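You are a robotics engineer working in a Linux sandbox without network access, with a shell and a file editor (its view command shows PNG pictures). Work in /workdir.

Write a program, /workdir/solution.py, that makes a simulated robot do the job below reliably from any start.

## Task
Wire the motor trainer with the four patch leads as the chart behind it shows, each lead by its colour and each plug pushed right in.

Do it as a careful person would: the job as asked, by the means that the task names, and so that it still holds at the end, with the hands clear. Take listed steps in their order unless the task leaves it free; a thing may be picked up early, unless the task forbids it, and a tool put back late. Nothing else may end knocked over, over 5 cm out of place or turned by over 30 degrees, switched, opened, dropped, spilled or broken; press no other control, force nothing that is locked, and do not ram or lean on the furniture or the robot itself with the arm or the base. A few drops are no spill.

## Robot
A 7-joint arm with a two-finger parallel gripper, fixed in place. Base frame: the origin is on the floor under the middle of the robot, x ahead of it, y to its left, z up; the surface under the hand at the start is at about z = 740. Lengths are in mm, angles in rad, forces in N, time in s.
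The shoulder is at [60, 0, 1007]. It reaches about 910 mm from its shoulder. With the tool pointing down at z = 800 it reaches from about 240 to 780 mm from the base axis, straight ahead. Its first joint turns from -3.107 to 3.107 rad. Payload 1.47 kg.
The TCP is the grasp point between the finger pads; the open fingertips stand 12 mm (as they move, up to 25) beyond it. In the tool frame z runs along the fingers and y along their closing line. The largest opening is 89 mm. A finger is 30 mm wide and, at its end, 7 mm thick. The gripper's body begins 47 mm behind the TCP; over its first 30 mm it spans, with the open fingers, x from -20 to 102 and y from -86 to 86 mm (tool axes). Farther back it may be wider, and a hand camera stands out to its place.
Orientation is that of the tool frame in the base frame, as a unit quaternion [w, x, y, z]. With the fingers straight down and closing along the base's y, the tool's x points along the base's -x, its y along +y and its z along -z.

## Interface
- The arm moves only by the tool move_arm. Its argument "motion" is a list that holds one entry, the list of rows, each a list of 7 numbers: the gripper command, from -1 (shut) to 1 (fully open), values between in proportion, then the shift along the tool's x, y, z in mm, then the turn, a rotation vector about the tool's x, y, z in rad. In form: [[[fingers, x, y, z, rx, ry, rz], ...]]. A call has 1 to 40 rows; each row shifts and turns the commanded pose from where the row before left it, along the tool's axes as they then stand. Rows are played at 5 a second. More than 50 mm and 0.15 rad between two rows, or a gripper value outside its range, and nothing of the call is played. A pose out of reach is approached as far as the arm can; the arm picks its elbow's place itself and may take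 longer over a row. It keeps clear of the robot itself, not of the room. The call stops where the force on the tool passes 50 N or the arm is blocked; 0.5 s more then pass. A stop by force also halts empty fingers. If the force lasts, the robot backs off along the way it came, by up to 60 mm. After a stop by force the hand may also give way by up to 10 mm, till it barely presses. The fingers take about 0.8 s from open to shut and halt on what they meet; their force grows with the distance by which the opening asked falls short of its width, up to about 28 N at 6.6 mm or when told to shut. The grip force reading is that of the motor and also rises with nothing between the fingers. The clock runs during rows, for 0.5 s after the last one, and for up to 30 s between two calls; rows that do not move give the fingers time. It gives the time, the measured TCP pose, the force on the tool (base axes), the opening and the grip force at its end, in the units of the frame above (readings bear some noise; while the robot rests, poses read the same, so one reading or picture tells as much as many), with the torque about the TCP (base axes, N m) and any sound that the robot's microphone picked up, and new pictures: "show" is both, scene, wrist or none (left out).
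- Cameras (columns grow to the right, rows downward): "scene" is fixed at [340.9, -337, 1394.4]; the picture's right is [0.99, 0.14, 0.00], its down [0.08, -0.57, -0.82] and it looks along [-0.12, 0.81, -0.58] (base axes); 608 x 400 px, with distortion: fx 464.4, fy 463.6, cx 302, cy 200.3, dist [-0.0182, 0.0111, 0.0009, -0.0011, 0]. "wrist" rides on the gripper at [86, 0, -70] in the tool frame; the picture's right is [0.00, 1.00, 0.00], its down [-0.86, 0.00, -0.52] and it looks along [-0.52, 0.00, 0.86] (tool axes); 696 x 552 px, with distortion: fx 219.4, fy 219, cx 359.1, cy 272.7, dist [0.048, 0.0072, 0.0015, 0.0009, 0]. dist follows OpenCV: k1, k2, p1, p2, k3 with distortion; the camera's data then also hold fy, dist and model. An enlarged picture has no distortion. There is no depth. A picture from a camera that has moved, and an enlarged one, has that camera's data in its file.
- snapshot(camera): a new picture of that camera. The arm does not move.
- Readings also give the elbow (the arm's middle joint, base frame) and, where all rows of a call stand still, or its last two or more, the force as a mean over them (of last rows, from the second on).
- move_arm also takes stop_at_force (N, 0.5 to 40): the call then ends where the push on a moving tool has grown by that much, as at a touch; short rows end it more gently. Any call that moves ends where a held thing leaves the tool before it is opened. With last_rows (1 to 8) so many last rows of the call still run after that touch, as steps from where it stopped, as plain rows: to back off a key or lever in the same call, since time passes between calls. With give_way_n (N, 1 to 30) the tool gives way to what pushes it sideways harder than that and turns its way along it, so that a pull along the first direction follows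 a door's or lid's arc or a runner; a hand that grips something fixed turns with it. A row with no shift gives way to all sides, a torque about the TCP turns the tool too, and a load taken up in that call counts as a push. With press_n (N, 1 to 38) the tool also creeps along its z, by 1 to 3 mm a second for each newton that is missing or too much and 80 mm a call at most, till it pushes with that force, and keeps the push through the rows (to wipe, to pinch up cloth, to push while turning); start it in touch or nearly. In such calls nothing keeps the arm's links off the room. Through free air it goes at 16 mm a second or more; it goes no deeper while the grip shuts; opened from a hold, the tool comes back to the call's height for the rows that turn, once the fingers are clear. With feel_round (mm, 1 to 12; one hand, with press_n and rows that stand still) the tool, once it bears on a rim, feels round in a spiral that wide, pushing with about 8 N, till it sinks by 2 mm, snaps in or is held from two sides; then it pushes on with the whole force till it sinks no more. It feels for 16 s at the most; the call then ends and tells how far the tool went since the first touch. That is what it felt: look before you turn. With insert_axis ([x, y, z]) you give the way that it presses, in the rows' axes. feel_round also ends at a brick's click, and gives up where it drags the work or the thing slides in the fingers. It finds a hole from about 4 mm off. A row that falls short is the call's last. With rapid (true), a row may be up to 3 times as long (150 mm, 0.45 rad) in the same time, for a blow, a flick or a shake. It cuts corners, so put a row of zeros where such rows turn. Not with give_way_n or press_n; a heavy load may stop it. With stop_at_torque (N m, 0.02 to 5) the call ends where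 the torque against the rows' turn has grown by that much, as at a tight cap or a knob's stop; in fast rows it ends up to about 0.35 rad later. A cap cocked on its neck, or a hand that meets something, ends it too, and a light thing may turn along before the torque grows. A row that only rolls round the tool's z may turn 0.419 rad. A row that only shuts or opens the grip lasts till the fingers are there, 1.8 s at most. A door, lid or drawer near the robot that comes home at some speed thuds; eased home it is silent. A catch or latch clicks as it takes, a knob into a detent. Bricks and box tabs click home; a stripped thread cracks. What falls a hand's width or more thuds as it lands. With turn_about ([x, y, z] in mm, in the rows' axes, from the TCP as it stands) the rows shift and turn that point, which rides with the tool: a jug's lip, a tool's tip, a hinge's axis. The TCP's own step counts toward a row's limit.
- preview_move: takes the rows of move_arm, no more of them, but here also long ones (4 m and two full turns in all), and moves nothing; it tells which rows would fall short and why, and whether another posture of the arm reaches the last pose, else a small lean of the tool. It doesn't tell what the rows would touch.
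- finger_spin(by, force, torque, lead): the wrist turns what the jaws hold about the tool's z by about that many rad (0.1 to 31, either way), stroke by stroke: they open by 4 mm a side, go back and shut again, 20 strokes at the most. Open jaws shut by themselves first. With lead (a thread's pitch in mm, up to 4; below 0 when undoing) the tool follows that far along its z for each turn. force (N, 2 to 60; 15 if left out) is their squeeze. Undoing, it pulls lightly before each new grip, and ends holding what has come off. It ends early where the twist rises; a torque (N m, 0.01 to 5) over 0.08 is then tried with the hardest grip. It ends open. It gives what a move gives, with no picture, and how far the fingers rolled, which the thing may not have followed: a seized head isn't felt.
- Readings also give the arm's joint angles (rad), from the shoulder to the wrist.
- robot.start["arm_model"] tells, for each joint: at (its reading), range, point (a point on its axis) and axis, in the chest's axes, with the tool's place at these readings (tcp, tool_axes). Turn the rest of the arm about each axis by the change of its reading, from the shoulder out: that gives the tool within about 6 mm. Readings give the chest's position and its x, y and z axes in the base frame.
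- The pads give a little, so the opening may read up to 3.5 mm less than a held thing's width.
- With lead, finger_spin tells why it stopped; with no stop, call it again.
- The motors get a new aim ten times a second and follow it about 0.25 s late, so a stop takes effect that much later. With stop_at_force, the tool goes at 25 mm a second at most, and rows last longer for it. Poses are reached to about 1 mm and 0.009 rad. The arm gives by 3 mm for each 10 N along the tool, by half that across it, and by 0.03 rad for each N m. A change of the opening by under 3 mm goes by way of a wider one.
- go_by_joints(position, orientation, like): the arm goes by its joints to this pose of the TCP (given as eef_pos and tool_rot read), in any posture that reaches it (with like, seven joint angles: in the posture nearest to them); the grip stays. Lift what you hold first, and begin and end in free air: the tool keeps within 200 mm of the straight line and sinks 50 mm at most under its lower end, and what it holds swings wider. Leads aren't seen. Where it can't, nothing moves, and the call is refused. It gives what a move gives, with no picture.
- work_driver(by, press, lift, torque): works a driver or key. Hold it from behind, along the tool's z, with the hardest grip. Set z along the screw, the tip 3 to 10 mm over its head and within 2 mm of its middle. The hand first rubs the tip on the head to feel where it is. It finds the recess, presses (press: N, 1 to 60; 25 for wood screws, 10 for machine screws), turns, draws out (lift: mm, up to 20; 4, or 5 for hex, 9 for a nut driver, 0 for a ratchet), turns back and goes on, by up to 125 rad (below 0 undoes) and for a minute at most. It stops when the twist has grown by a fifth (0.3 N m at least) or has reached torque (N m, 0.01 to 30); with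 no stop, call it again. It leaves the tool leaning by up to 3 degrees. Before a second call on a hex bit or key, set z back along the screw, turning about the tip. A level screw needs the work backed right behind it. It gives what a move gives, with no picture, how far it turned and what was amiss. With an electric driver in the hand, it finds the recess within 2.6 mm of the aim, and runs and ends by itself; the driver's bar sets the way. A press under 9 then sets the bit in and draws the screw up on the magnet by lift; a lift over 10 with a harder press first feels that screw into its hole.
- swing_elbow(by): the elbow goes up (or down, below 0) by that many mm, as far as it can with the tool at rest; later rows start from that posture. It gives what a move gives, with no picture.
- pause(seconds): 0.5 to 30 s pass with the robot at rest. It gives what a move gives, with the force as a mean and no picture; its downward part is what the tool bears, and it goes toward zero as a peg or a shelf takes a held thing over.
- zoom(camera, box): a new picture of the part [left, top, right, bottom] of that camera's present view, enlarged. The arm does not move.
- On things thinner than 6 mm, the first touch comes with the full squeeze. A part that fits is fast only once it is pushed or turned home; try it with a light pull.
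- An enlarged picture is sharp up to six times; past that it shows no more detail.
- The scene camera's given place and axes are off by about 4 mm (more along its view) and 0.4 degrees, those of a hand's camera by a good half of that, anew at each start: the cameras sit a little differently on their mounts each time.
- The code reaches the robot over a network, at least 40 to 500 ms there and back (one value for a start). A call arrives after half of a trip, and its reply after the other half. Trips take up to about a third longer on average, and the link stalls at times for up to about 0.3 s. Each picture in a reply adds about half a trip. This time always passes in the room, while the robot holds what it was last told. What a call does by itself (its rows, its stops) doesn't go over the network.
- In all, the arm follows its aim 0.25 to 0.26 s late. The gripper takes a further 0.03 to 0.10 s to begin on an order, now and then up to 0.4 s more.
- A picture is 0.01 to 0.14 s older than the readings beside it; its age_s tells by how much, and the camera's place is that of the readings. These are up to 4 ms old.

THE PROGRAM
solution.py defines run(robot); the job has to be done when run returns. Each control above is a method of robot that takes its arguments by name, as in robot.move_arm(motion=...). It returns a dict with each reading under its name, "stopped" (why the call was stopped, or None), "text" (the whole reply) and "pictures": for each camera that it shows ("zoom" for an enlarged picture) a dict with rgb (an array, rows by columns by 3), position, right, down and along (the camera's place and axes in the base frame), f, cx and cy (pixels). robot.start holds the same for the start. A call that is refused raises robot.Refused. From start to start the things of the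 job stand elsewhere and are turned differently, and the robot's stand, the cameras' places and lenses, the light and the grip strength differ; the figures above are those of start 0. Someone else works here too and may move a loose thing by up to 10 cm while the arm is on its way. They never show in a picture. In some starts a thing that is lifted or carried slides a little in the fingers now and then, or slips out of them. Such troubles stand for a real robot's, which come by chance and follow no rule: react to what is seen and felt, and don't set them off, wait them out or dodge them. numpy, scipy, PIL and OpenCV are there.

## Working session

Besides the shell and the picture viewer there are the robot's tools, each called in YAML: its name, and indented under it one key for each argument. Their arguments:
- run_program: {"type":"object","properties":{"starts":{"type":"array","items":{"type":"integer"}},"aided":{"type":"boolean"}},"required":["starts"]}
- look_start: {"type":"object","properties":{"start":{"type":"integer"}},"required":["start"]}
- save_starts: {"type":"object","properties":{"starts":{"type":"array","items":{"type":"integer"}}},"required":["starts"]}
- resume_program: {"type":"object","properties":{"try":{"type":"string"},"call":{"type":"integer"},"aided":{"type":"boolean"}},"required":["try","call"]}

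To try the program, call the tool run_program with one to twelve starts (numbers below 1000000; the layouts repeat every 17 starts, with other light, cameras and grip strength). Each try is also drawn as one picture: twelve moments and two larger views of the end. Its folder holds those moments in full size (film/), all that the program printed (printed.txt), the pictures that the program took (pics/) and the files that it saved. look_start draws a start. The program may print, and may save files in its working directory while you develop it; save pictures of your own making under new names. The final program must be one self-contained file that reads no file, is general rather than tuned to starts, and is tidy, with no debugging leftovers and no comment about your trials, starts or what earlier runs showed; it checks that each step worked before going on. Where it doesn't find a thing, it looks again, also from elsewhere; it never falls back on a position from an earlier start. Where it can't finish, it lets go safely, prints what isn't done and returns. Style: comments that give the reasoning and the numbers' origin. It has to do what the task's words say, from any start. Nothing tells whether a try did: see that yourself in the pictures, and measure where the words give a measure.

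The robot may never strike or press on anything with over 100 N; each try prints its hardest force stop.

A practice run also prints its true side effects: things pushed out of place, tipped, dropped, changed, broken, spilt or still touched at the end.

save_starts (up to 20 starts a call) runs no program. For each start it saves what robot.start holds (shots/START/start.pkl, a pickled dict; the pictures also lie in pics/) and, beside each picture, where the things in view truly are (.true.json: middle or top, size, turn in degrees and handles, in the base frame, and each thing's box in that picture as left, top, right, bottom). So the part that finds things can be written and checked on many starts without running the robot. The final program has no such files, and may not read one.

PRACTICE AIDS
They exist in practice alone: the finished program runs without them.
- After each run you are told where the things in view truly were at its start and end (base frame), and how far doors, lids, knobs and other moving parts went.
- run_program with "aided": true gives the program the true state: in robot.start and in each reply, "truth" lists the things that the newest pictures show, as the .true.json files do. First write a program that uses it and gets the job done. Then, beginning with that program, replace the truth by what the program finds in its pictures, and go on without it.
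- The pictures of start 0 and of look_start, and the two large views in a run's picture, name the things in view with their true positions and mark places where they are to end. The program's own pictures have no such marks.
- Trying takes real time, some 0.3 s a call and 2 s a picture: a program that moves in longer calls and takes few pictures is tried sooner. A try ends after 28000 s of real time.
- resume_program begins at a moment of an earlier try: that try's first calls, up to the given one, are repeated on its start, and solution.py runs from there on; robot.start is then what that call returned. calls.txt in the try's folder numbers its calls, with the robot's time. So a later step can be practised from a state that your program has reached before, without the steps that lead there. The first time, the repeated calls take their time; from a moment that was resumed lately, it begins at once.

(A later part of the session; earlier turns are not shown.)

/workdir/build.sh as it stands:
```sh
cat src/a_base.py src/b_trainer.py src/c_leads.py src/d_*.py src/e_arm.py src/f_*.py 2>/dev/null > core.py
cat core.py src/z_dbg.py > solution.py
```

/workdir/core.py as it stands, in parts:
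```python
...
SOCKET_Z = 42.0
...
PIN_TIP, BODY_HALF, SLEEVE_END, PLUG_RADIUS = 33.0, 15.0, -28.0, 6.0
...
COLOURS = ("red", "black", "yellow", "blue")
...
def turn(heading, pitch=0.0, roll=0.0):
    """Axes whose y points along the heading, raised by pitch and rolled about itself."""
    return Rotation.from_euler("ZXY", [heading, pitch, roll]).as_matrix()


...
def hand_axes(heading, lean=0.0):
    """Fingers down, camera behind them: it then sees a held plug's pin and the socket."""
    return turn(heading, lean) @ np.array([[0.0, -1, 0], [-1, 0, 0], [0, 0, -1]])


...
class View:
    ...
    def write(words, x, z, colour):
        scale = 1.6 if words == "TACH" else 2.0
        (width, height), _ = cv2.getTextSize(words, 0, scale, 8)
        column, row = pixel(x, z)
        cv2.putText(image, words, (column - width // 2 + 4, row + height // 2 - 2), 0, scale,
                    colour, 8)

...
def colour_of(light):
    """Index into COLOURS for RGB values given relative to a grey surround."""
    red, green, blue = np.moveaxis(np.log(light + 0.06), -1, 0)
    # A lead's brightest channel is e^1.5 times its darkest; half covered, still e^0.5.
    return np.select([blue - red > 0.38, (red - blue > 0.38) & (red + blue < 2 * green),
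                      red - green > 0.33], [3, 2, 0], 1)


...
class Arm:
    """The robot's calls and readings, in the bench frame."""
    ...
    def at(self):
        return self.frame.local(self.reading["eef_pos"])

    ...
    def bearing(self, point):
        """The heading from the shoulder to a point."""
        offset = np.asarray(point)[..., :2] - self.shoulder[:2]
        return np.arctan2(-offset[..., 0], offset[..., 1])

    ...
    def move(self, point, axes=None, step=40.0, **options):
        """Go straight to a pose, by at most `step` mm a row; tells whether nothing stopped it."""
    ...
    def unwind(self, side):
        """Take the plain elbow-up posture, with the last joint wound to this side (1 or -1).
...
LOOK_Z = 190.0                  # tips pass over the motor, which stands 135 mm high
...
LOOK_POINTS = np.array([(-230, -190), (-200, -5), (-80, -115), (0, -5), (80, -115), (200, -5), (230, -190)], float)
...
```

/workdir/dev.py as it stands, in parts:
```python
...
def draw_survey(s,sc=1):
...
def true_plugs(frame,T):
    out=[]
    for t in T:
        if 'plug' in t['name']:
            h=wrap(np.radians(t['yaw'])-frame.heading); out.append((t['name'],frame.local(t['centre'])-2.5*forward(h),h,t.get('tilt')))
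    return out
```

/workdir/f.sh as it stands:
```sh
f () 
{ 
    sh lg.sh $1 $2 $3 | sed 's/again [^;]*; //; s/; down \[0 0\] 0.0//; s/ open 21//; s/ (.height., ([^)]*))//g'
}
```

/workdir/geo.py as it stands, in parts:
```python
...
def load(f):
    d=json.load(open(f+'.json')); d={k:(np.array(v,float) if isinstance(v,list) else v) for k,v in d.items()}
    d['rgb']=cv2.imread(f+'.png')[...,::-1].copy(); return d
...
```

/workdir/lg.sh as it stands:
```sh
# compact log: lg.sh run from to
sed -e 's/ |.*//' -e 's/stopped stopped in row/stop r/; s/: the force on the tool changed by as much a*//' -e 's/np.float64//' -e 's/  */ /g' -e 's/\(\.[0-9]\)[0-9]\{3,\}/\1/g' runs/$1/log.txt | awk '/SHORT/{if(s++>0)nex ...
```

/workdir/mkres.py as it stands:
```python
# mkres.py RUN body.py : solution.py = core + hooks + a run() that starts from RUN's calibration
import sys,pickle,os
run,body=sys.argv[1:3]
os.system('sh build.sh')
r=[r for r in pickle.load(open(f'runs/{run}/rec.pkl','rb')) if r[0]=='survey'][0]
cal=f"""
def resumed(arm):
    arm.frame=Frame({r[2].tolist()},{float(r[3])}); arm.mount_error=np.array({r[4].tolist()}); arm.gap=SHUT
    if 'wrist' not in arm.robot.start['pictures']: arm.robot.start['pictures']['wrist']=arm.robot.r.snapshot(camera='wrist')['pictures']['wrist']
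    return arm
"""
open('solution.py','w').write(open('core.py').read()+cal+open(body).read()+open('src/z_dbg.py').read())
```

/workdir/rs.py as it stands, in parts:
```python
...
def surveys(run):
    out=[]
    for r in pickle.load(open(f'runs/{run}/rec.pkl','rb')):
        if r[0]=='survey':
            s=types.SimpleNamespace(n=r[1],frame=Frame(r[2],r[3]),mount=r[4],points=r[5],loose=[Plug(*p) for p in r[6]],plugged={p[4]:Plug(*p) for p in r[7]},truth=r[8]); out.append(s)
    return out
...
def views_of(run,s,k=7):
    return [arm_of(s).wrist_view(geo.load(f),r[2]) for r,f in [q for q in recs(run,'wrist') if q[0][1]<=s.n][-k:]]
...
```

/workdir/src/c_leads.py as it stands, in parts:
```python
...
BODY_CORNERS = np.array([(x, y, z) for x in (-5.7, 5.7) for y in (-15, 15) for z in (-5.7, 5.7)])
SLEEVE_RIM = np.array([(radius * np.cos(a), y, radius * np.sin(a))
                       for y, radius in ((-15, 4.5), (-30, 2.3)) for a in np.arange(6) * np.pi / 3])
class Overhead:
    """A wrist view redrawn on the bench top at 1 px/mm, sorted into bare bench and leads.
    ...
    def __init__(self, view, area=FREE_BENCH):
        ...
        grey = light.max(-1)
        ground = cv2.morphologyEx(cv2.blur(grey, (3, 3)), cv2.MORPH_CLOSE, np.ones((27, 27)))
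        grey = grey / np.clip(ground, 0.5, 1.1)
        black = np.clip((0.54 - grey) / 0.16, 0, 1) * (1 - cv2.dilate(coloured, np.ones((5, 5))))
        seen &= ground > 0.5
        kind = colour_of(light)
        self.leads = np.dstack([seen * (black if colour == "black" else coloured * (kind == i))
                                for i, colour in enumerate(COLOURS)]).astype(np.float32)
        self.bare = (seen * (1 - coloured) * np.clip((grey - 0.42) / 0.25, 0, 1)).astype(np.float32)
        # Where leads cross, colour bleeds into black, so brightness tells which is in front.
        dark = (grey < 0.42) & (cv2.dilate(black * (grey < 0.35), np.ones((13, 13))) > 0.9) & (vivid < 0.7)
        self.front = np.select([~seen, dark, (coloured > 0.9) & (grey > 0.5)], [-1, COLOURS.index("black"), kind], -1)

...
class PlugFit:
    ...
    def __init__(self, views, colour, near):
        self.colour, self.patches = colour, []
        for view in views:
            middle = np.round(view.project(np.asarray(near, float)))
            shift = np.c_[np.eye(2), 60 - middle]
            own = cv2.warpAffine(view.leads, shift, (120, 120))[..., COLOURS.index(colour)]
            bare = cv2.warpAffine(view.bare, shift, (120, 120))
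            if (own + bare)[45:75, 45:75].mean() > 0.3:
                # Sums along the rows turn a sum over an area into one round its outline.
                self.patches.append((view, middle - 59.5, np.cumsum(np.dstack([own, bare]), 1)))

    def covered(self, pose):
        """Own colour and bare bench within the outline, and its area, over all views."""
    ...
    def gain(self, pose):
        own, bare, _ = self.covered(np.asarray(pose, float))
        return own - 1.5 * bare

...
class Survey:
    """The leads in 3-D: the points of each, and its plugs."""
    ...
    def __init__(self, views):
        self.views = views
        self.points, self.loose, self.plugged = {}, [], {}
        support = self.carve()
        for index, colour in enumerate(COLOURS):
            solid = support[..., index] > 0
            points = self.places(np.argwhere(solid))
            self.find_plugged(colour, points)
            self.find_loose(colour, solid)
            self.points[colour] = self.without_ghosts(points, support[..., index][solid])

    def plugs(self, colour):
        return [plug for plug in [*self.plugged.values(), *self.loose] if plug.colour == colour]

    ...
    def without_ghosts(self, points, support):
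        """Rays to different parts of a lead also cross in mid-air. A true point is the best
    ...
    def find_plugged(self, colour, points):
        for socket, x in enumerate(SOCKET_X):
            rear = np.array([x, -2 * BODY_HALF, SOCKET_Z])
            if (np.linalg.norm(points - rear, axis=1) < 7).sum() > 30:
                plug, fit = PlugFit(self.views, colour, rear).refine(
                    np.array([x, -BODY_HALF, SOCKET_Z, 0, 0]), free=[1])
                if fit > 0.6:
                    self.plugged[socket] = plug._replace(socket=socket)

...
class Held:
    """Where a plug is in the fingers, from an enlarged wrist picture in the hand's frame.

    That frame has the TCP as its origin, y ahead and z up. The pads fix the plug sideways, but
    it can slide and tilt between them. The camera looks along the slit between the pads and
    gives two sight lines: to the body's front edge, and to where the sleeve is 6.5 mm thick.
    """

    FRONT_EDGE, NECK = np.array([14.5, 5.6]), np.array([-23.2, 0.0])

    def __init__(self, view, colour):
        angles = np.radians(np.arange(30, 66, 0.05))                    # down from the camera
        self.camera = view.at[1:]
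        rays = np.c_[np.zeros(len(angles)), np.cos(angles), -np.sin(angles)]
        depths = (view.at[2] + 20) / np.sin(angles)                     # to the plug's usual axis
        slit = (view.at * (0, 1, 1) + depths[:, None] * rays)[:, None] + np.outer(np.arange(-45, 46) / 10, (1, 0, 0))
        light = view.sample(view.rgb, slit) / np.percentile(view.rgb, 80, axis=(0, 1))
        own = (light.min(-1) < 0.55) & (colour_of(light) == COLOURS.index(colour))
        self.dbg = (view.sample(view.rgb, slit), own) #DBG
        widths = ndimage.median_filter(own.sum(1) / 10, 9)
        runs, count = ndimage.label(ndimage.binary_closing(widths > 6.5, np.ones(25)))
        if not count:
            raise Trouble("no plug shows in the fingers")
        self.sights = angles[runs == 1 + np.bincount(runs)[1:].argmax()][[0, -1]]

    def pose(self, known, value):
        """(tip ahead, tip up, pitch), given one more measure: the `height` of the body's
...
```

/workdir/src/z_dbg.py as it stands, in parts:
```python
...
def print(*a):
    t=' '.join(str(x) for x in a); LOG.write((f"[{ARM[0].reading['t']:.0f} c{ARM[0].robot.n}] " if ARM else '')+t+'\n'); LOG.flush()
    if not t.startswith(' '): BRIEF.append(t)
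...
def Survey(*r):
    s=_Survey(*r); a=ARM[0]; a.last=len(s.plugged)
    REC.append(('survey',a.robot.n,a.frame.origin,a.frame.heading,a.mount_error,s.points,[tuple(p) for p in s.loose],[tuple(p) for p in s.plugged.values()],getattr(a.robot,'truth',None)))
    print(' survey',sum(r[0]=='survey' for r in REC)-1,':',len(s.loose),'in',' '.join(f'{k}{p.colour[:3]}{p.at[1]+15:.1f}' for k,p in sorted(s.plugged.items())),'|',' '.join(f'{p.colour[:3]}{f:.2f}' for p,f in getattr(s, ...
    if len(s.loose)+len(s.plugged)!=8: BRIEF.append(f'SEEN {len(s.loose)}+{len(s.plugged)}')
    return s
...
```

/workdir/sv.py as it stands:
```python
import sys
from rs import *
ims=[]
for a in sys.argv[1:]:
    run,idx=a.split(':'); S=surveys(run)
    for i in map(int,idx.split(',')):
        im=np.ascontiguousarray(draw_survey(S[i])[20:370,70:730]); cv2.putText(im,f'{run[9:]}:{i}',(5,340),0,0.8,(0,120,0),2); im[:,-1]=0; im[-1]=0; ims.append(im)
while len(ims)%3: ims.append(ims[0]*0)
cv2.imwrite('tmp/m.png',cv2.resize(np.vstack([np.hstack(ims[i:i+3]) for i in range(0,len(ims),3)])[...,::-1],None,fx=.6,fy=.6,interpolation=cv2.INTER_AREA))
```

```bash
cd /workdir; for r in 17 18 19 22 23 26; do echo "$r: $(grep survey runs/010_start$r/log.txt | sed 's/.* in //; s/ |.*//' | tr ' ' '\n' | grep -v '^$' | grep '^[0-9]' | awk '{k=substr($0,1,4); v[k]=v[k]" "substr($0,5)} END{for(k in v) printf "%s:%s; ",k,v[k]}')"; done; grep -h heard runs/010_*/log.txt | sort | uniq -c | head; . ./f.sh; f 010_start22 0 9 | cut -c1-420
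```

```text
17: 4bla: 1.3 1.0 1.1 1.6 1.2 1.5 1.2 1.2 1.3 1.3 1.4 1.5; 8yel: -1.2 -0.9 -1.0 -0.6; 6blu: -0.1 0.4; 7blu: 0.7; 5yel: -0.9 -1.6 -0.7; 1red: -1.6 -1.1 -0.6 -1.1 -1.1 -1.5 -1.1; 2bla: 0.4 0.0 0.2 0.0 1.2 0.4 0.4 0.8 0.6 0.8 0.6; 
18: 8yel: -0.6 -1.2 -1.0 -0.9 -1.5 -0.9 -1.1 -1.4 -0.9 -0.9 -1.3 -0.9 -0.7 -0.6; 6blu: 0.5 0.3 0.4 0.4 0.4 0.1 0.9 0.5 0.3 0.6 0.5 0.9; 7blu: 0.7 1.0 1.0 1.5 0.9 1.2 0.8 0.8 0.6 1.2 0.9; 5yel: -0.3 -0.9 -0.7 -1.0 -0.9 -0.9 -1.0 -1.4 -1.0 -0.9 -1.2 -1.1 -1.2 -1.1 -1.0; 2bla: 1.8 1.6 2.4 2.2 1.4 1.3 1.5 0.9 1.8; 
19: 4bla: 0.9 0.6 0.9 0.6 0.6 0.6 1.1 0.7 0.5 0.6; 8yel: -5.1 -5.6; 6blu: 0.2 0.2 0.0 -0.3 0.4 0.9 -0.2 0.6; 5yel: -1.9; 7blu: 0.6 0.9 0.7 0.7 0.4 1.2 0.9 0.9 0.9; 1red: 0.0 0.3 0.4; 3red: -3.8 -3.9 -4.0 -3.9; 2bla: 1.1 0.9 0.6 0.9 0.6 0.4 0.0 0.4 0.9 0.6; 
22: 8yel: -0.4 -0.3 -0.9 -0.4 -0.8 -0.5 -0.5 -0.5 -0.5; 6blu: -4.9 -4.6 -4.7 -4.8 -4.6 -4.5 -4.9 -4.7 -4.4 -4.7 -4.8; 5yel: -0.2 -0.0 -0.1 -0.5 -0.6 -0.6 -0.5 -0.4; 7blu: 1.0 0.8 0.7 0.9 1.1 0.7 0.9 1.2 1.1 0.7; 3red: 0.2 0.4 0.0 0.1 0.5 0.2 0.1 0.2 0.1 0.0 0.3 0.2 0.5 0.1 0.4; 
23: 8yel: -0.1 -0.6; 6blu: 1.2 0.3 0.4 0.4; 5yel: -0.8; 7blu: 1.3 1.2 0.4 0.7 0.7; 1red: -0.2 1.2 0.2 0.6 0.5 0.5 0.5; 3red: 0.6 -0.2 -0.0 -0.6 -0.3 -0.1 0.0 -0.4; 
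26: 6blu: -0.2 0.0 -0.1 -0.5 -0.0 -0.6 0.0 -0.2; 7blu: 0.3 0.1 0.7 0.5 0.5 0.0 0.1 0.4 0.3; 1red: -0.2; 3red: -3.4 -3.0; 2bla: -2.5 -4.1 -3.8 -3.8 -3.8 -4.8 -4.5 -4.4 -4.4 -4.0 -4.2 -4.8 -4.3 -3.8 -5.0; 
[38 c14] survey 0 : 8 in ; MOVE red [ -34. -114. 5.] 0.36 -0.03 -> 3 room 31.2 z 26.5; gap 11.8 z 26.6; inhand [ -0.3 7.9 -21.3] 89 gap 11.8; held [ 39.3 -20.1] 0.02; push [-0.1 17.5 0.8] [ 0. -0. 0.] snap
[92 c37] survey 1 : 7 in 3red0.2; MOVE red [-161. -120. 6.] 0.68 0.01 -> 1; down [12 0] 0.4 room -14.2 z 30.5; stop r 4 [0.1, -0.7, 0.1]; red lead: something lies under the fingertips
[126 c52] survey 2 : 7 in 3red0.4; MOVE red [-161. -120. 6.] 0.68 0.02 -> 1; down [12 0] 0.4 room -14.2 z 30.5; stop r 4 [0.6, -0.2, 0.9]; red lead: something lies under the fingertips
[160 c67] survey 3 : 7 in 3red0.0; MOVE red [-161. -120. 6.] 0.68 0.01 -> 1; down [12 0] 0.4 room -14.1 z 30.5; stop r 4 [0.5, -0.9, 1.4]; red lead: something lies under the fingertips
[195 c82] survey 4 : 7 in 3red0.1; MOVE blue [ 30. -67. 5.] 0.02 -0.04 -> 6 room 43.8 z 26.5; gap 12.0 z 27.1; inhand [ -0.1 7.4 -21.8] 94 gap 12.0; held [ 37.7 -20.2] 0.03; push [ 0. 12.4 0.4] [1. 0. 1.] None
[245 c105] survey 5 : 6 in 3red0.5 6blu-4.9; MOVE blue [124. -60. 5.] 0.2 -0.04 -> 7 room 34.1 z 26.5; gap 12.1 z 27.3; inhand [ -0.1 6.8 -22.2] 90 gap 12.1; held [ 38.4 -21.1] 0.01; push [ 0.1 17.7 0.3] [ 0. -0. 0.] snap
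[296 c128] survey 6 : 5 in 3red0.2 6blu-4.6 7blu1.0; MOVE yellow [255. -91. 5.] 0.34 -0.05 -> 8 room 8.5 z 26.5 open 30; gap 11.9 z 25.7; inhand [ 0.1 8.1 -20.8] 91 gap 11.9; held [ 38.2 -18.9] 0.03; push [ 0.1 16.9 1. ] [-0. -1. 0.] snap
[348 c151] survey 7 : 4 in 3red0.1 6blu-4.7 7blu0.8 8yel-0.4; MOVE yellow [131. -72. 5.] 0.04 -0.02 -> 5 room 0.8 z 30.5; gap 12.3 z 30.5; inhand [ 0.3 9.1 -25.3] 90 gap 12.3; held [ 39.9 -25.2] -0.02; push [-0.2 17.5 -0.3] [ 0. -1. 0.] snap
[402 c174] survey 8 : 3 in 3red0.2 5yel-0.2 6blu-4.8 7blu0.7 8yel-0.3; MOVE black [-266. -145. 4.] 0.25 -0.01 -> [-220. -75. 0.] room 74.1 z 26.5; gap 12.2 z 26.8
[446 c193] survey 9 : 3 in 3red0.1 5yel-0.0 6blu-4.6 7blu0.9 8yel-0.9; MOVE black [-220. -79. 4.] -0.2 -0.04 -> [-220. -75. 0.] room 27.6 z 26.5; gap 11.9 z 26.7
```

```bash
cd /workdir; python sv.py 010_start22:0,1,9 010_start18:0,6,7 010_start17:0,5,8 010_start17:10,12,16; cat runs/010_start17/printed.txt runs/010_start18/printed.txt | cut -c1-600
```

```text
; SHORT [3.058, -0.862, -1.567, 1.894, -0.89, 1.358, -2.18]; bla2; black lead: the lead is caught; bla4; red-p; red-p; red1; SHORT [3.056, -0.787, -1.613, 2.136, -0.887, 1.152, -2.505]; SHORT [3.061, -0.833, -1.597, 2.129, -0.925, 1.185, -2.478]; SHORT [3.061, -0.833, -1.597, 2.128, -0.925, 1.185, -2.478]; SHORT [3.061, -0.833, -1.597, 2.128, -0.925, 1.185, -2.478]; SHORT [3.065, -0.939, -1.58, 2.126, -1.054, 1.213, -2.407]; red lead: something lies under the fingertips; SHORT [3.061, -0.984, -1.581, 2.129, -1.114, 1.211, -2.375]; SHORT [3.061, -0.984, -1.581, 2.129, -1.114, 1.211, -2.375]; SH
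 SHORT [0.824, 1.169, -0.009, 0.41, 0.007, 1.405, 2.789]; SHORT [0.824, 1.169, -0.009, 0.41, 0.007, 1.405, 2.789]; SHORT [0.824, 1.169, -0.009, 0.41, 0.007, 1.405, 2.789]; SHORT [0.824, 1.169, -0.009, 0.41, 0.007, 1.405, 2.789]; SHORT [0.826, 1.169, -0.009, 0.41, 0.007, 1.401, 2.791]; SHORT [0.824, 1.169, -0.009, 0.41, 0.009, 1.401, 2.791]; SHORT [0.824, 1.169, -0.009, 0.41, 0.009, 1.401, 2.789]; SHORT [0.824, 1.169, -0.009, 0.41, 0.009, 1.401, 2.789]; SHORT [0.824, 1.169, -0.009, 0.41, 0.009, 1.401, 2.789]; SHORT [0.824, 1.169, -0.007, 0.41, 0.009, 1.401, 2.789]; SHORT [0.824, 1.169, -0.007, Traceback (most recent call last):
  File "/workdir/sv.py", line 7, in <module>
    im=np.ascontiguousarray(draw_survey(S[i])[20:370,70:730]); cv2.putText(im,f'{run[9:]}:{i}',(5,340),0,0.8,(0,120,0),2); im[:,-1]=0; im[-1]=0; ims.append(im)
                                        ~^^^
IndexError: list index out of range
```

View /workdir/tmp/m.png

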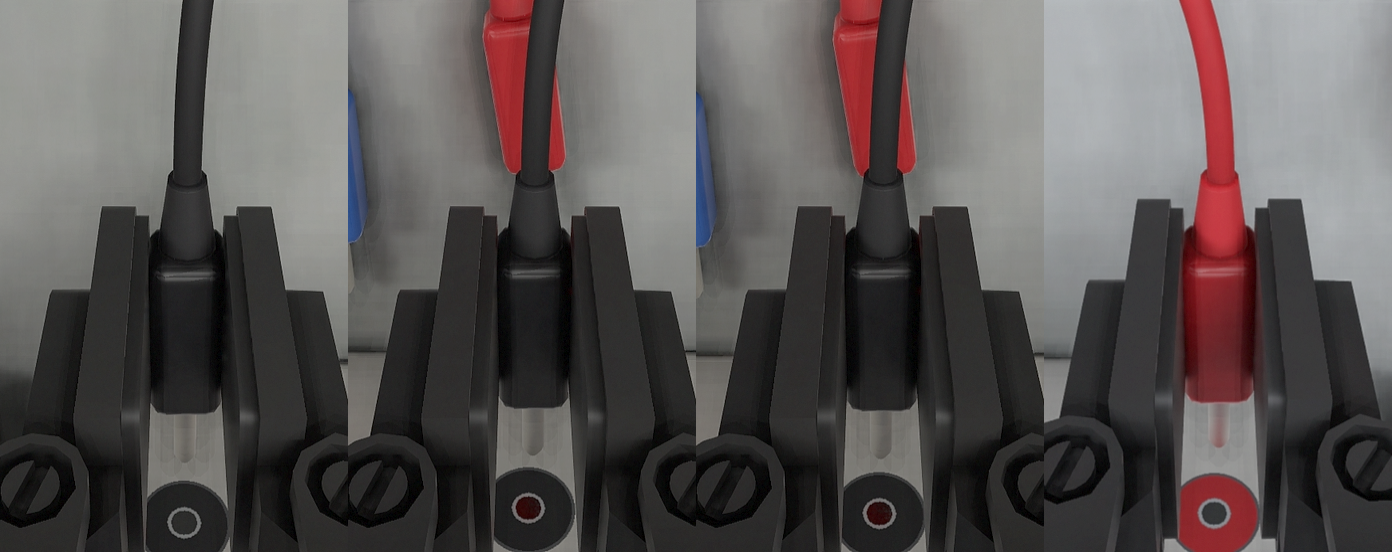

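```bash
cd /workdir; python sv.py 010_start22:0,1,9 010_start18:0,6,7 010_start17:0,5,8 010_start17:10,12,15
```

```text
(no output)
```

View /workdir/tmp/m.png

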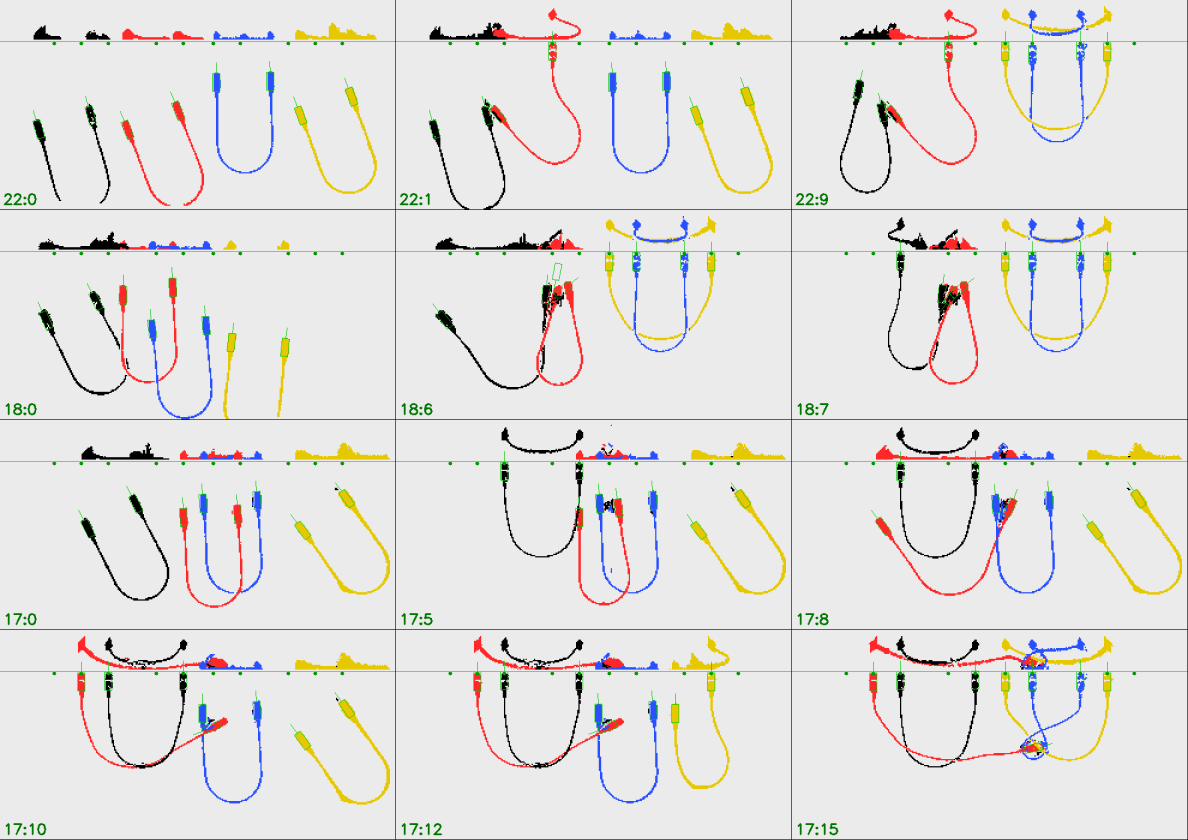

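```bash
cd /workdir; cat > tmp/b1.py <<'E'
def run(robot):
    arm=resumed(Arm(robot))
    def q(tag): print(' ',tag,round(np.linalg.norm((arm.at-arm.shoulder)[:2])),np.round(arm.reading['joint angles'],1))
    print(' ',np.round(arm.shoulder),[j['range'] for j in robot.start['arm_model']['joints']] if 'arm_model' in robot.start and 'joints' in robot.start['arm_model'] else robot.start.get('arm_model'))
    q('start')
    for mode in (0,1):
      for pts in (LOOK_POINTS,LOOK_POINTS[::-1]):
        for p in pts:
            arm.move((*p,LOOK_Z),hand_axes(min(0,arm.bearing(p)+0.2) if mode==0 else arm.bearing(p)+0.2)); q(p)
        arm.move((-100,-60,118),hand_axes(0.2)); q('hover')
        if arm.reading['joint angles'][1]<0: arm.unwind(-1); q('unwound')
E
python mkres.py 010_start17 tmp/b1.py
```

```text
(no output)
```

resume_program:
  try: "010_start17"
  call: 34

```text
start 17: the program ran to its end; ended at 163 s after 33 calls; force stops 0; side effects: none; picture: runs/012_start17/film.png
truly, at the start (base frame, mm): red patch lead middle [241.0, 324.0, 744.0]; red patch plug middle [275.0, 430.0, 746.0], turned -42.0 degrees; red patch plug middle [342.0, 370.0, 746.0], turned -42.0 degrees; black patch lead middle [159.0, 420.0, 743.0]; black patch plug middle [148.0, 530.0, 746.0], turned -18.0 degrees; black patch plug middle [233.0, 502.0, 746.0], turned -18.0 degrees; yellow patch lead middle [427.0, 168.0, 743.0]; yellow patch plug middle [398.0, 275.0, 746.0], turned -9.0 degrees; yellow patch plug middle [487.0, 261.0, 746.0], turned -9.0 degrees; blue patch lead middle [281.0, 317.0, 743.0]; blue patch plug middle [314.0, 423.0, 746.0], turned -42.0 degrees; blue patch plug middle [382.0, 363.0, 746.0], turned -42.0 degrees; wiring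 chart middle [504.0, 628.0, 915.0], turned -46.0 degrees; servo carton middle [559.0, 132.0, 750.0], turned -41.0 degrees; jumper wire carton middle [626.0, 199.0, 748.0], turned -48.0 degrees; pocket multimeter middle [488.0, 61.0, 748.0], turned 43.0 degrees
truly, at the end (base frame, mm): red patch lead middle [241.0, 324.0, 744.0]; red patch plug middle [275.0, 430.0, 746.0], turned -42.0 degrees; red patch plug middle [342.0, 370.0, 746.0], turned -42.0 degrees; black patch lead middle [170.0, 475.0, 756.0]; black patch plug middle [240.0, 572.0, 782.0], turned -45.0 degrees; black patch plug middle [247.0, 508.0, 746.0], turned -33.0 degrees; yellow patch lead middle [427.0, 168.0, 743.0]; yellow patch plug middle [398.0, 275.0, 746.0], turned -9.0 degrees; yellow patch plug middle [487.0, 261.0, 746.0], turned -9.0 degrees; blue patch lead middle [281.0, 317.0, 743.0]; blue patch plug middle [314.0, 423.0, 746.0], turned -42.0 degrees; blue patch plug middle [382.0, 363.0, 746.0], turned -42.0 degrees; wiring chart middle [504.0, 628.0, 915.0], turned -46.0 degrees; blue fuse middle [28.0, 694.0, 762.0], turned -45.0 degrees; terminal plug middle [77.0, 743.0, 765.0], turned -45.0 degrees; processor module middle [-48.0, 670.0, 761.0], turned -45.0 degrees
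truly, parts that move: brown kit box inner wall turns from 90 (shut) to 0 (open) degrees: -0 at the start, -0 to -0 on the way, -0 at the end
 END 0
```

```bash
cd /workdir; cut -c1-400 runs/$(ls runs | tail -1)/log.txt | sed 's/^[^]]*] *//'
```

```text
[ 127. -546.  267.] {'at': [0.75084, 0.0363, 0.0281, 1.81671, -0.00105, 1.28858, -2.36248], 'range': [[-3.05433, 3.05433], [-2.02458, 2.05949], [-3.05433, 3.05433], [-0.05236, 3.15905], [-3.05433, 3.05433], [-1.65806, 3.10669], [-3.05433, 3.05433]], 'point': [[60.0, 0.0, 0.0], [60.0, 0.0, 0.0], [67.8, 7.2, 292.8], [105.1, 44.1, 290.9], [354.6, 290.4, 270.0], [354.6, 290.4, 270.0], [408.6
start 594 [ 0.6  0.7  0.9  1.6 -0.6  1.1 -2.3]
[-230. -190.] 505 [ 0.5  0.3  1.1  2.  -0.3  1.1 -2.1]
[-200.   -5.] 633 [ 0.8  0.8  0.9  1.3 -0.6  1.3 -2.3]
[ -80. -115.] 478 [ 0.1  0.2  1.2  2.1 -0.2  1.  -2.6]
[ 0. -5.] 555 [ 0.2  0.5  1.   1.7 -0.4  1.2 -2.6]
[  80. -115.] 433 [ 0.6 -0.1  0.3  2.2  0.   1.  -3.1]
[200.  -5.] 545 [ 2.7 -0.8 -1.7  1.7 -0.8  1.3 -2.7]
[ 230. -190.] 371 [ 1.9 -0.9 -1.2  2.4 -0.8  1.3 -2.7]
hover 536 [ 1.6  0.4 -0.5  1.9  0.2  0.9 -3.1]
[ 230. -190.] 369 [ 1.3 -0.4 -0.8  2.4 -0.3  1.  -3.1]
[200.  -5.] 543 [ 2.8 -0.7 -1.8  1.8 -0.7  1.3 -2.8]
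[  80. -115.] 433 [ 2.4 -0.6 -1.4  2.2 -0.6  1.2 -2.5]
[ 0. -5.] 557 [ 0.8  0.3  0.3  1.7 -0.1  1.1 -2.8]
[ -80. -115.] 478 [ 0.8  0.1  0.4  2.1 -0.   1.  -2.7]
[-200.   -5.] 630 [ 1.1  0.6  0.4  1.3 -0.2  1.2 -2.5]
[-230. -190.] 505 [ 1.1  0.2  0.5  2.  -0.1  1.  -2.3]
hover 536 [ 0.9  0.4  0.3  1.9 -0.2  0.9 -2.8]
[-230. -190.] 505 [ 0.5  0.4  1.2  1.9 -0.4  1.1 -3.1]
[-200.   -5.] 631 [ 0.8  0.8  0.9  1.3 -0.6  1.3 -3. ]
[ -80. -115.] 478 [-0.1  0.3  1.4  2.1 -0.4  1.1 -3.1]
[ 0. -5.] 556 [ 0.1  0.6  1.2  1.7 -0.6  1.2 -3. ]
[  80. -115.] 435 [-0.7  0.6  1.8  2.2 -0.6  1.2 -2.8]
[200.  -5.] 542 [-0.4  0.7  1.3  1.8 -0.7  1.3 -2.9]
[ 230. -190.] 370 [-1.3  0.8  2.   2.4 -0.7  1.2 -2.8]
hover 537 [ 0.3  0.7  1.1  1.9 -0.7  1.  -2.5]
[ 230. -190.] 369 [-1.4  0.7  2.   2.4 -0.7  1.2 -2.8]
[200.  -5.] 547 [-0.3  0.7  1.3  1.7 -0.7  1.3 -2.9]
[  80. -115.] 434 [-0.7  0.6  1.8  2.2 -0.7  1.2 -2.8]
[ 0. -5.] 555 [ 0.   0.7  1.3  1.7 -0.7  1.3 -2.9]
[ -80. -115.] 478 [-0.1  0.6  1.5  2.  -0.6  1.2 -2.9]
[-200.   -5.] 632 [ 0.7  0.9  1.1  1.3 -0.8  1.4 -3. ]
[-230. -190.] 504 [ 0.3  0.6  1.5  1.9 -0.7  1.2 -2.9]
hover 535 [ 0.3  0.7  1.1  1.9 -0.7  1.1 -2.4]
```

```bash
cd /workdir; python - <<'E'
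import pickle,numpy as np
from scipy.spatial.transform import Rotation as R
s=pickle.load(open('shots/0/start.pkl','rb')); m=s['arm_model']; print(m.keys(), m['tcp'], np.round(m['point']))
def fk(q):
    p=np.array(m['tcp'],float)
    for i in range(6,-1,-1):
        r=R.from_rotvec(np.array(m['axis'][i])*(q[i]-m['at'][i])); p=m['point'][i]+r.apply(p-m['point'][i])
    return p
a=np.array([-0.3+np.pi,-0.7,1.3-np.pi,1.8,-0.7,1.3,-2.8]); b=np.array([-0.3,0.7,1.3,1.8,-0.7,1.3,-2.8])
for t in np.linspace(0,1,7): print(np.round(fk(a+(b-a)*t)-fk(a)))
import json,glob
for n in range(17):
    s=pickle.load(open(f'shots/{n}/start.pkl','rb')); print(np.round(s['eef_pos']),s['joint angles'][0],end='; ')
E
```

```text
dict_keys(['at', 'range', 'point', 'axis', 'slides', 'tcp', 'tool_axes']) [295.3, 400.9, 63.5] [[ 60.   0.   0.]
 [ 60.   0.   0.]
 [ 53. -12. 293.]
 [ 79.  33. 295.]
 [257. 335. 310.]
 [257. 335. 310.]
 [295. 401. 213.]]
[0. 0. 0.]
[ 30. -31. 181.]
[  7. -29. 252.]
[  1.  -0. 196.]
[ 7.  5. 73.]
[ -4.  -1. -19.]
[ 0.  0. -0.]
[ 295.  401. 1070.] 1.03; [  -8.  445. 1105.] 1.679; [ 423.  308. 1092.] 0.695; [ 386. -180. 1121.] -0.654; [ 181.  331. 1024.] 1.237; [ -33.  432. 1093.] 1.74; [ 476.  243. 1118.] 0.387; [ 383.  229. 1070.] 0.874; [ 510.   65. 1029.] 1.698; [  -7.  369. 1078.] 1.742; [ 364.  143. 1124.] 1.213; [ 370.  318. 1117.] 0.792; [ 437.  294. 1034.] 0.658; [ 433.  313. 1062.] 0.661; [ 423.  188. 1073.] 1.183; [ 333.  127. 1046.] 1.07; [ 398.  236. 1040.] 0.812; 
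```

```bash
cd /workdir; cp -r src src_010; python - <<'E'
import re
def sub(f,a,b):
    s=open(f).read(); assert s.count(a)==1,(f,a,s.count(a)); open(f,'w').write(s.replace(a,b))
c='src/c_leads.py'
sub(c,'''        self.bare = (seen * (1 - coloured) * np.clip((grey - 0.42) / 0.25, 0, 1)).astype(np.float32)
''','''        # A sheen on a black plug's top is as light as a shadow, but has black on both sides.
        disc = cv2.getStructuringElement(cv2.MORPH_ELLIPSE, (13, 13))
        sheen = cv2.morphologyEx(black, cv2.MORPH_CLOSE, disc) * (grey < 0.85)
        self.bare = np.float32(seen * (1 - coloured) * (1 - sheen) * np.clip((grey - 0.42) / 0.25, 0, 1))
''')
sub(c,'''        self.colour, self.patches = colour, []
''','''        self.colour, self.near, self.patches = colour, near, []
''')
sub(c,'''        own, bare, _ = self.covered(np.asarray(pose, float))
''','''        if np.linalg.norm(pose[:3] - self.near) > 25 or abs(pose[4]) > 1.5:     # off the patches
            return -1e9
        own, bare, _ = self.covered(np.asarray(pose, float))
''')
sub(c,'''            rear = np.array([x, -2 * BODY_HALF, SOCKET_Z])
            if (np.linalg.norm(points - rear, axis=1) < 7).sum() > 30:
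''','''            rear = np.array([x, -2 * BODY_HALF, SOCKET_Z])
            if (np.linalg.norm((points - rear) / (7, 14, 7), axis=1) < 1).sum() > 30:
''')
sub(c,'''            self.points[colour] = self.without_ghosts(points, support[..., index][solid])
''','''            pins = [plug.at + PIN @ turn(plug.heading, plug.pitch).T for plug in self.plugs(colour)]
            self.points[colour] = np.vstack([self.without_ghosts(points, support[..., index][solid]), *pins])
''')
sub(c,'''SLEEVE_RIM =''','''PIN = np.array([(x, y, 0) for x in (-2, 2) for y in (18, 23, 28, PIN_TIP)])
SLEEVE_RIM =''')
sub(c,'''        own = (light.min(-1) < 0.55) & (colour_of(light) == COLOURS.index(colour))
''','''        own = (light.min(-1) < 0.5) & (colour_of(light) == COLOURS.index(colour))
''')
sub(c,"np.array([-23.2, 0.0])","np.array([-23.6, 0.0])")
E
sh build.sh; cat > tmp/t9.py <<'E'
# re-run the survey on recorded views: t9.py RUN:i,j ...
import sys; sys.path.insert(0,'.')
from rs import *
ims=[]
for a in sys.argv[1:]:
    run,idx=a.split(':'); S=surveys(run)
    for i in (map(int,idx.split(',')) if idx else range(len(S))):
        t=time.time(); s=Survey([Overhead(v) for v in views_of(run,S[i])])
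        print(run[9:],i,len(S[i].loose),len(S[i].plugged),'->',len(s.loose),' '.join(f'{k}{p.colour[:3]}{p.at[1]+15:.1f}' for k,p in sorted(s.plugged.items())),'|',' '.join(f'{p.colour[:3]}{f:.2f}' for p,f in getattr(s,'dbg',[])),round(time.time()-t,1))
        im=np.ascontiguousarray(draw_survey(s)[20:370,70:730]); cv2.putText(im,f'{run[9:]}:{i}',(5,340),0,0.8,(0,120,0),2); im[:,-1]=0; im[-1]=0; ims.append(im)
while len(ims)%3: ims.append(ims[0]*0)
cv2.imwrite('tmp/m.png',cv2.resize(np.vstack([np.hstack(ims[i:i+3]) for i in range(0,len(ims),3)])[...,::-1],None,fx=.6,fy=.6,interpolation=cv2.INTER_AREA))
E
python tmp/t9.py 010_start23:3,4,5 010_start19:2 010_start17:2 010_start18:6,13 010_start22:1
```

```text
23 3 6 2 -> 6 1red-0.2 3red-0.2 | bla0.96 bla0.96 bla0.89 bla0.94 yel0.91 yel0.92 yel0.90 yel0.91 blu0.86 blu0.88 3.5
23 4 5 2 -> 5 1red1.2 3red-0.0 | bla0.96 bla0.51 bla0.94 yel0.91 yel0.92 yel0.91 yel0.92 blu0.87 blu0.88 3.3
23 5 4 3 -> 4 1red0.2 3red-0.6 7blu1.3 | bla0.96 bla0.49 bla0.94 yel0.91 yel0.83 yel0.87 yel0.82 blu0.87 2.9
19 2 8 0 -> 7 2bla1.3 | red0.90 red0.89 bla0.87 yel0.94 yel0.94 yel0.90 yel0.92 blu0.87 blu0.88 3.2
17 2 8 0 -> 8  | red0.91 red0.91 bla0.93 bla0.68 bla0.72 bla0.92 yel0.95 yel0.94 yel0.91 yel0.92 blu0.87 blu0.91 3.8
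18 6 4 4 -> 4 5yel-0.9 6blu0.4 7blu1.0 8yel-1.5 | red0.97 red0.97 red0.96 red0.96 red0.97 red0.31 bla0.96 bla0.96 bla0.94 bla0.97 4.6
18 13 3 5 -> 3 2bla1.2 5yel-1.2 6blu0.6 7blu0.6 8yel-0.9 | red0.98 red0.97 red0.95 red0.95 red0.97 bla0.96 bla0.92 3.5
22 1 7 1 -> 7 3red0.2 | red0.94 bla0.98 bla0.93 yel0.95 yel0.94 yel0.92 blu0.86 blu0.87 2.5
```

```bash
cd /workdir; cat crop.py; python - <<'E'
from rs import *
for run,i in (('010_start23',3),('010_start23',4),('010_start17',2)):
    S=surveys(run); s=Survey([Overhead(v) for v in views_of(run,S[i])])
    print([(np.round(p.at),round(p.heading,2),round(f,2)) for p,f in s.dbg if p.colour=='black'])
    print([(n[:5],np.round(a),round(h,2)) for n,a,h,t in true_plugs(S[i].frame,{tuple(t['centre']):t for T in S[i].truth for t in T}.values()) if 'black' in n])
E
```

```text
import sys
from rs import *
rows=[]
for a in sys.argv[1:]:
    run,i,p=a.split(':'); S=surveys(run); p=np.array(eval(p),float); r1=[];r2=[]
    for v in views_of(run,S[int(i)]):
        g=plane_grid(p,(1,0,0),(0,-1,0),np.arange(-80,80)*.5,np.arange(-75,75)*.5); r1.append(v.sample(v.rgb,g))
        o=Overhead(v); r2.append(cv2.remap(np.ascontiguousarray(draw_over(o)[::-1]),o.project(g).astype('f'),None,1))
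    rows+=[np.hstack(r1),np.hstack(r2)]
cv2.imwrite('tmp/m.png',np.vstack(rows)[...,::-1])
[(array([-234., -132.,    4.]), np.float64(0.51), np.float64(0.96)), (array([-157.,  -87.,    4.]), np.float64(0.52), np.float64(0.96)), (array([-233., -134.,    4.]), np.float64(0.51), np.float64(0.89)), (array([-156.,  -88.,    5.]), np.float64(0.49), np.float64(0.94))]
[('black', array([-235., -133.,    6.]), np.float64(0.52)), ('black', array([-157.,  -88.,    6.]), np.float64(0.52))]
[(array([-230., -131.,    4.]), np.float64(0.56), np.float64(0.96)), (array([ -48., -113.,    8.]), np.float64(-0.66), np.float64(0.51)), (array([-229., -132.,    5.]), np.float64(0.55), np.float64(0.94))]
[('black', array([-230., -131.,    6.]), np.float64(0.58)), ('black', array([ -48., -114.,   11.]), np.float64(-0.61))]
[(array([-99., -57.,   5.]), np.float64(0.2), np.float64(0.93)), (array([-150.,  -15.,   43.]), np.float64(0.05), np.float64(0.68)), (array([-150.,  -18.,   43.]), np.float64(-2.89), np.float64(0.72)), (array([-99., -58.,   5.]), np.float64(0.21), np.float64(0.92))]
[('black', array([-150.,  -16.,   42.]), np.float64(-0.0)), ('black', array([-99., -57.,   6.]), np.float64(0.21))]
```

```bash
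cd /workdir; python crop.py 010_start23:4:-48,-114,11 010_start17:2:-150,-16,42
```

```text
(no output)
```

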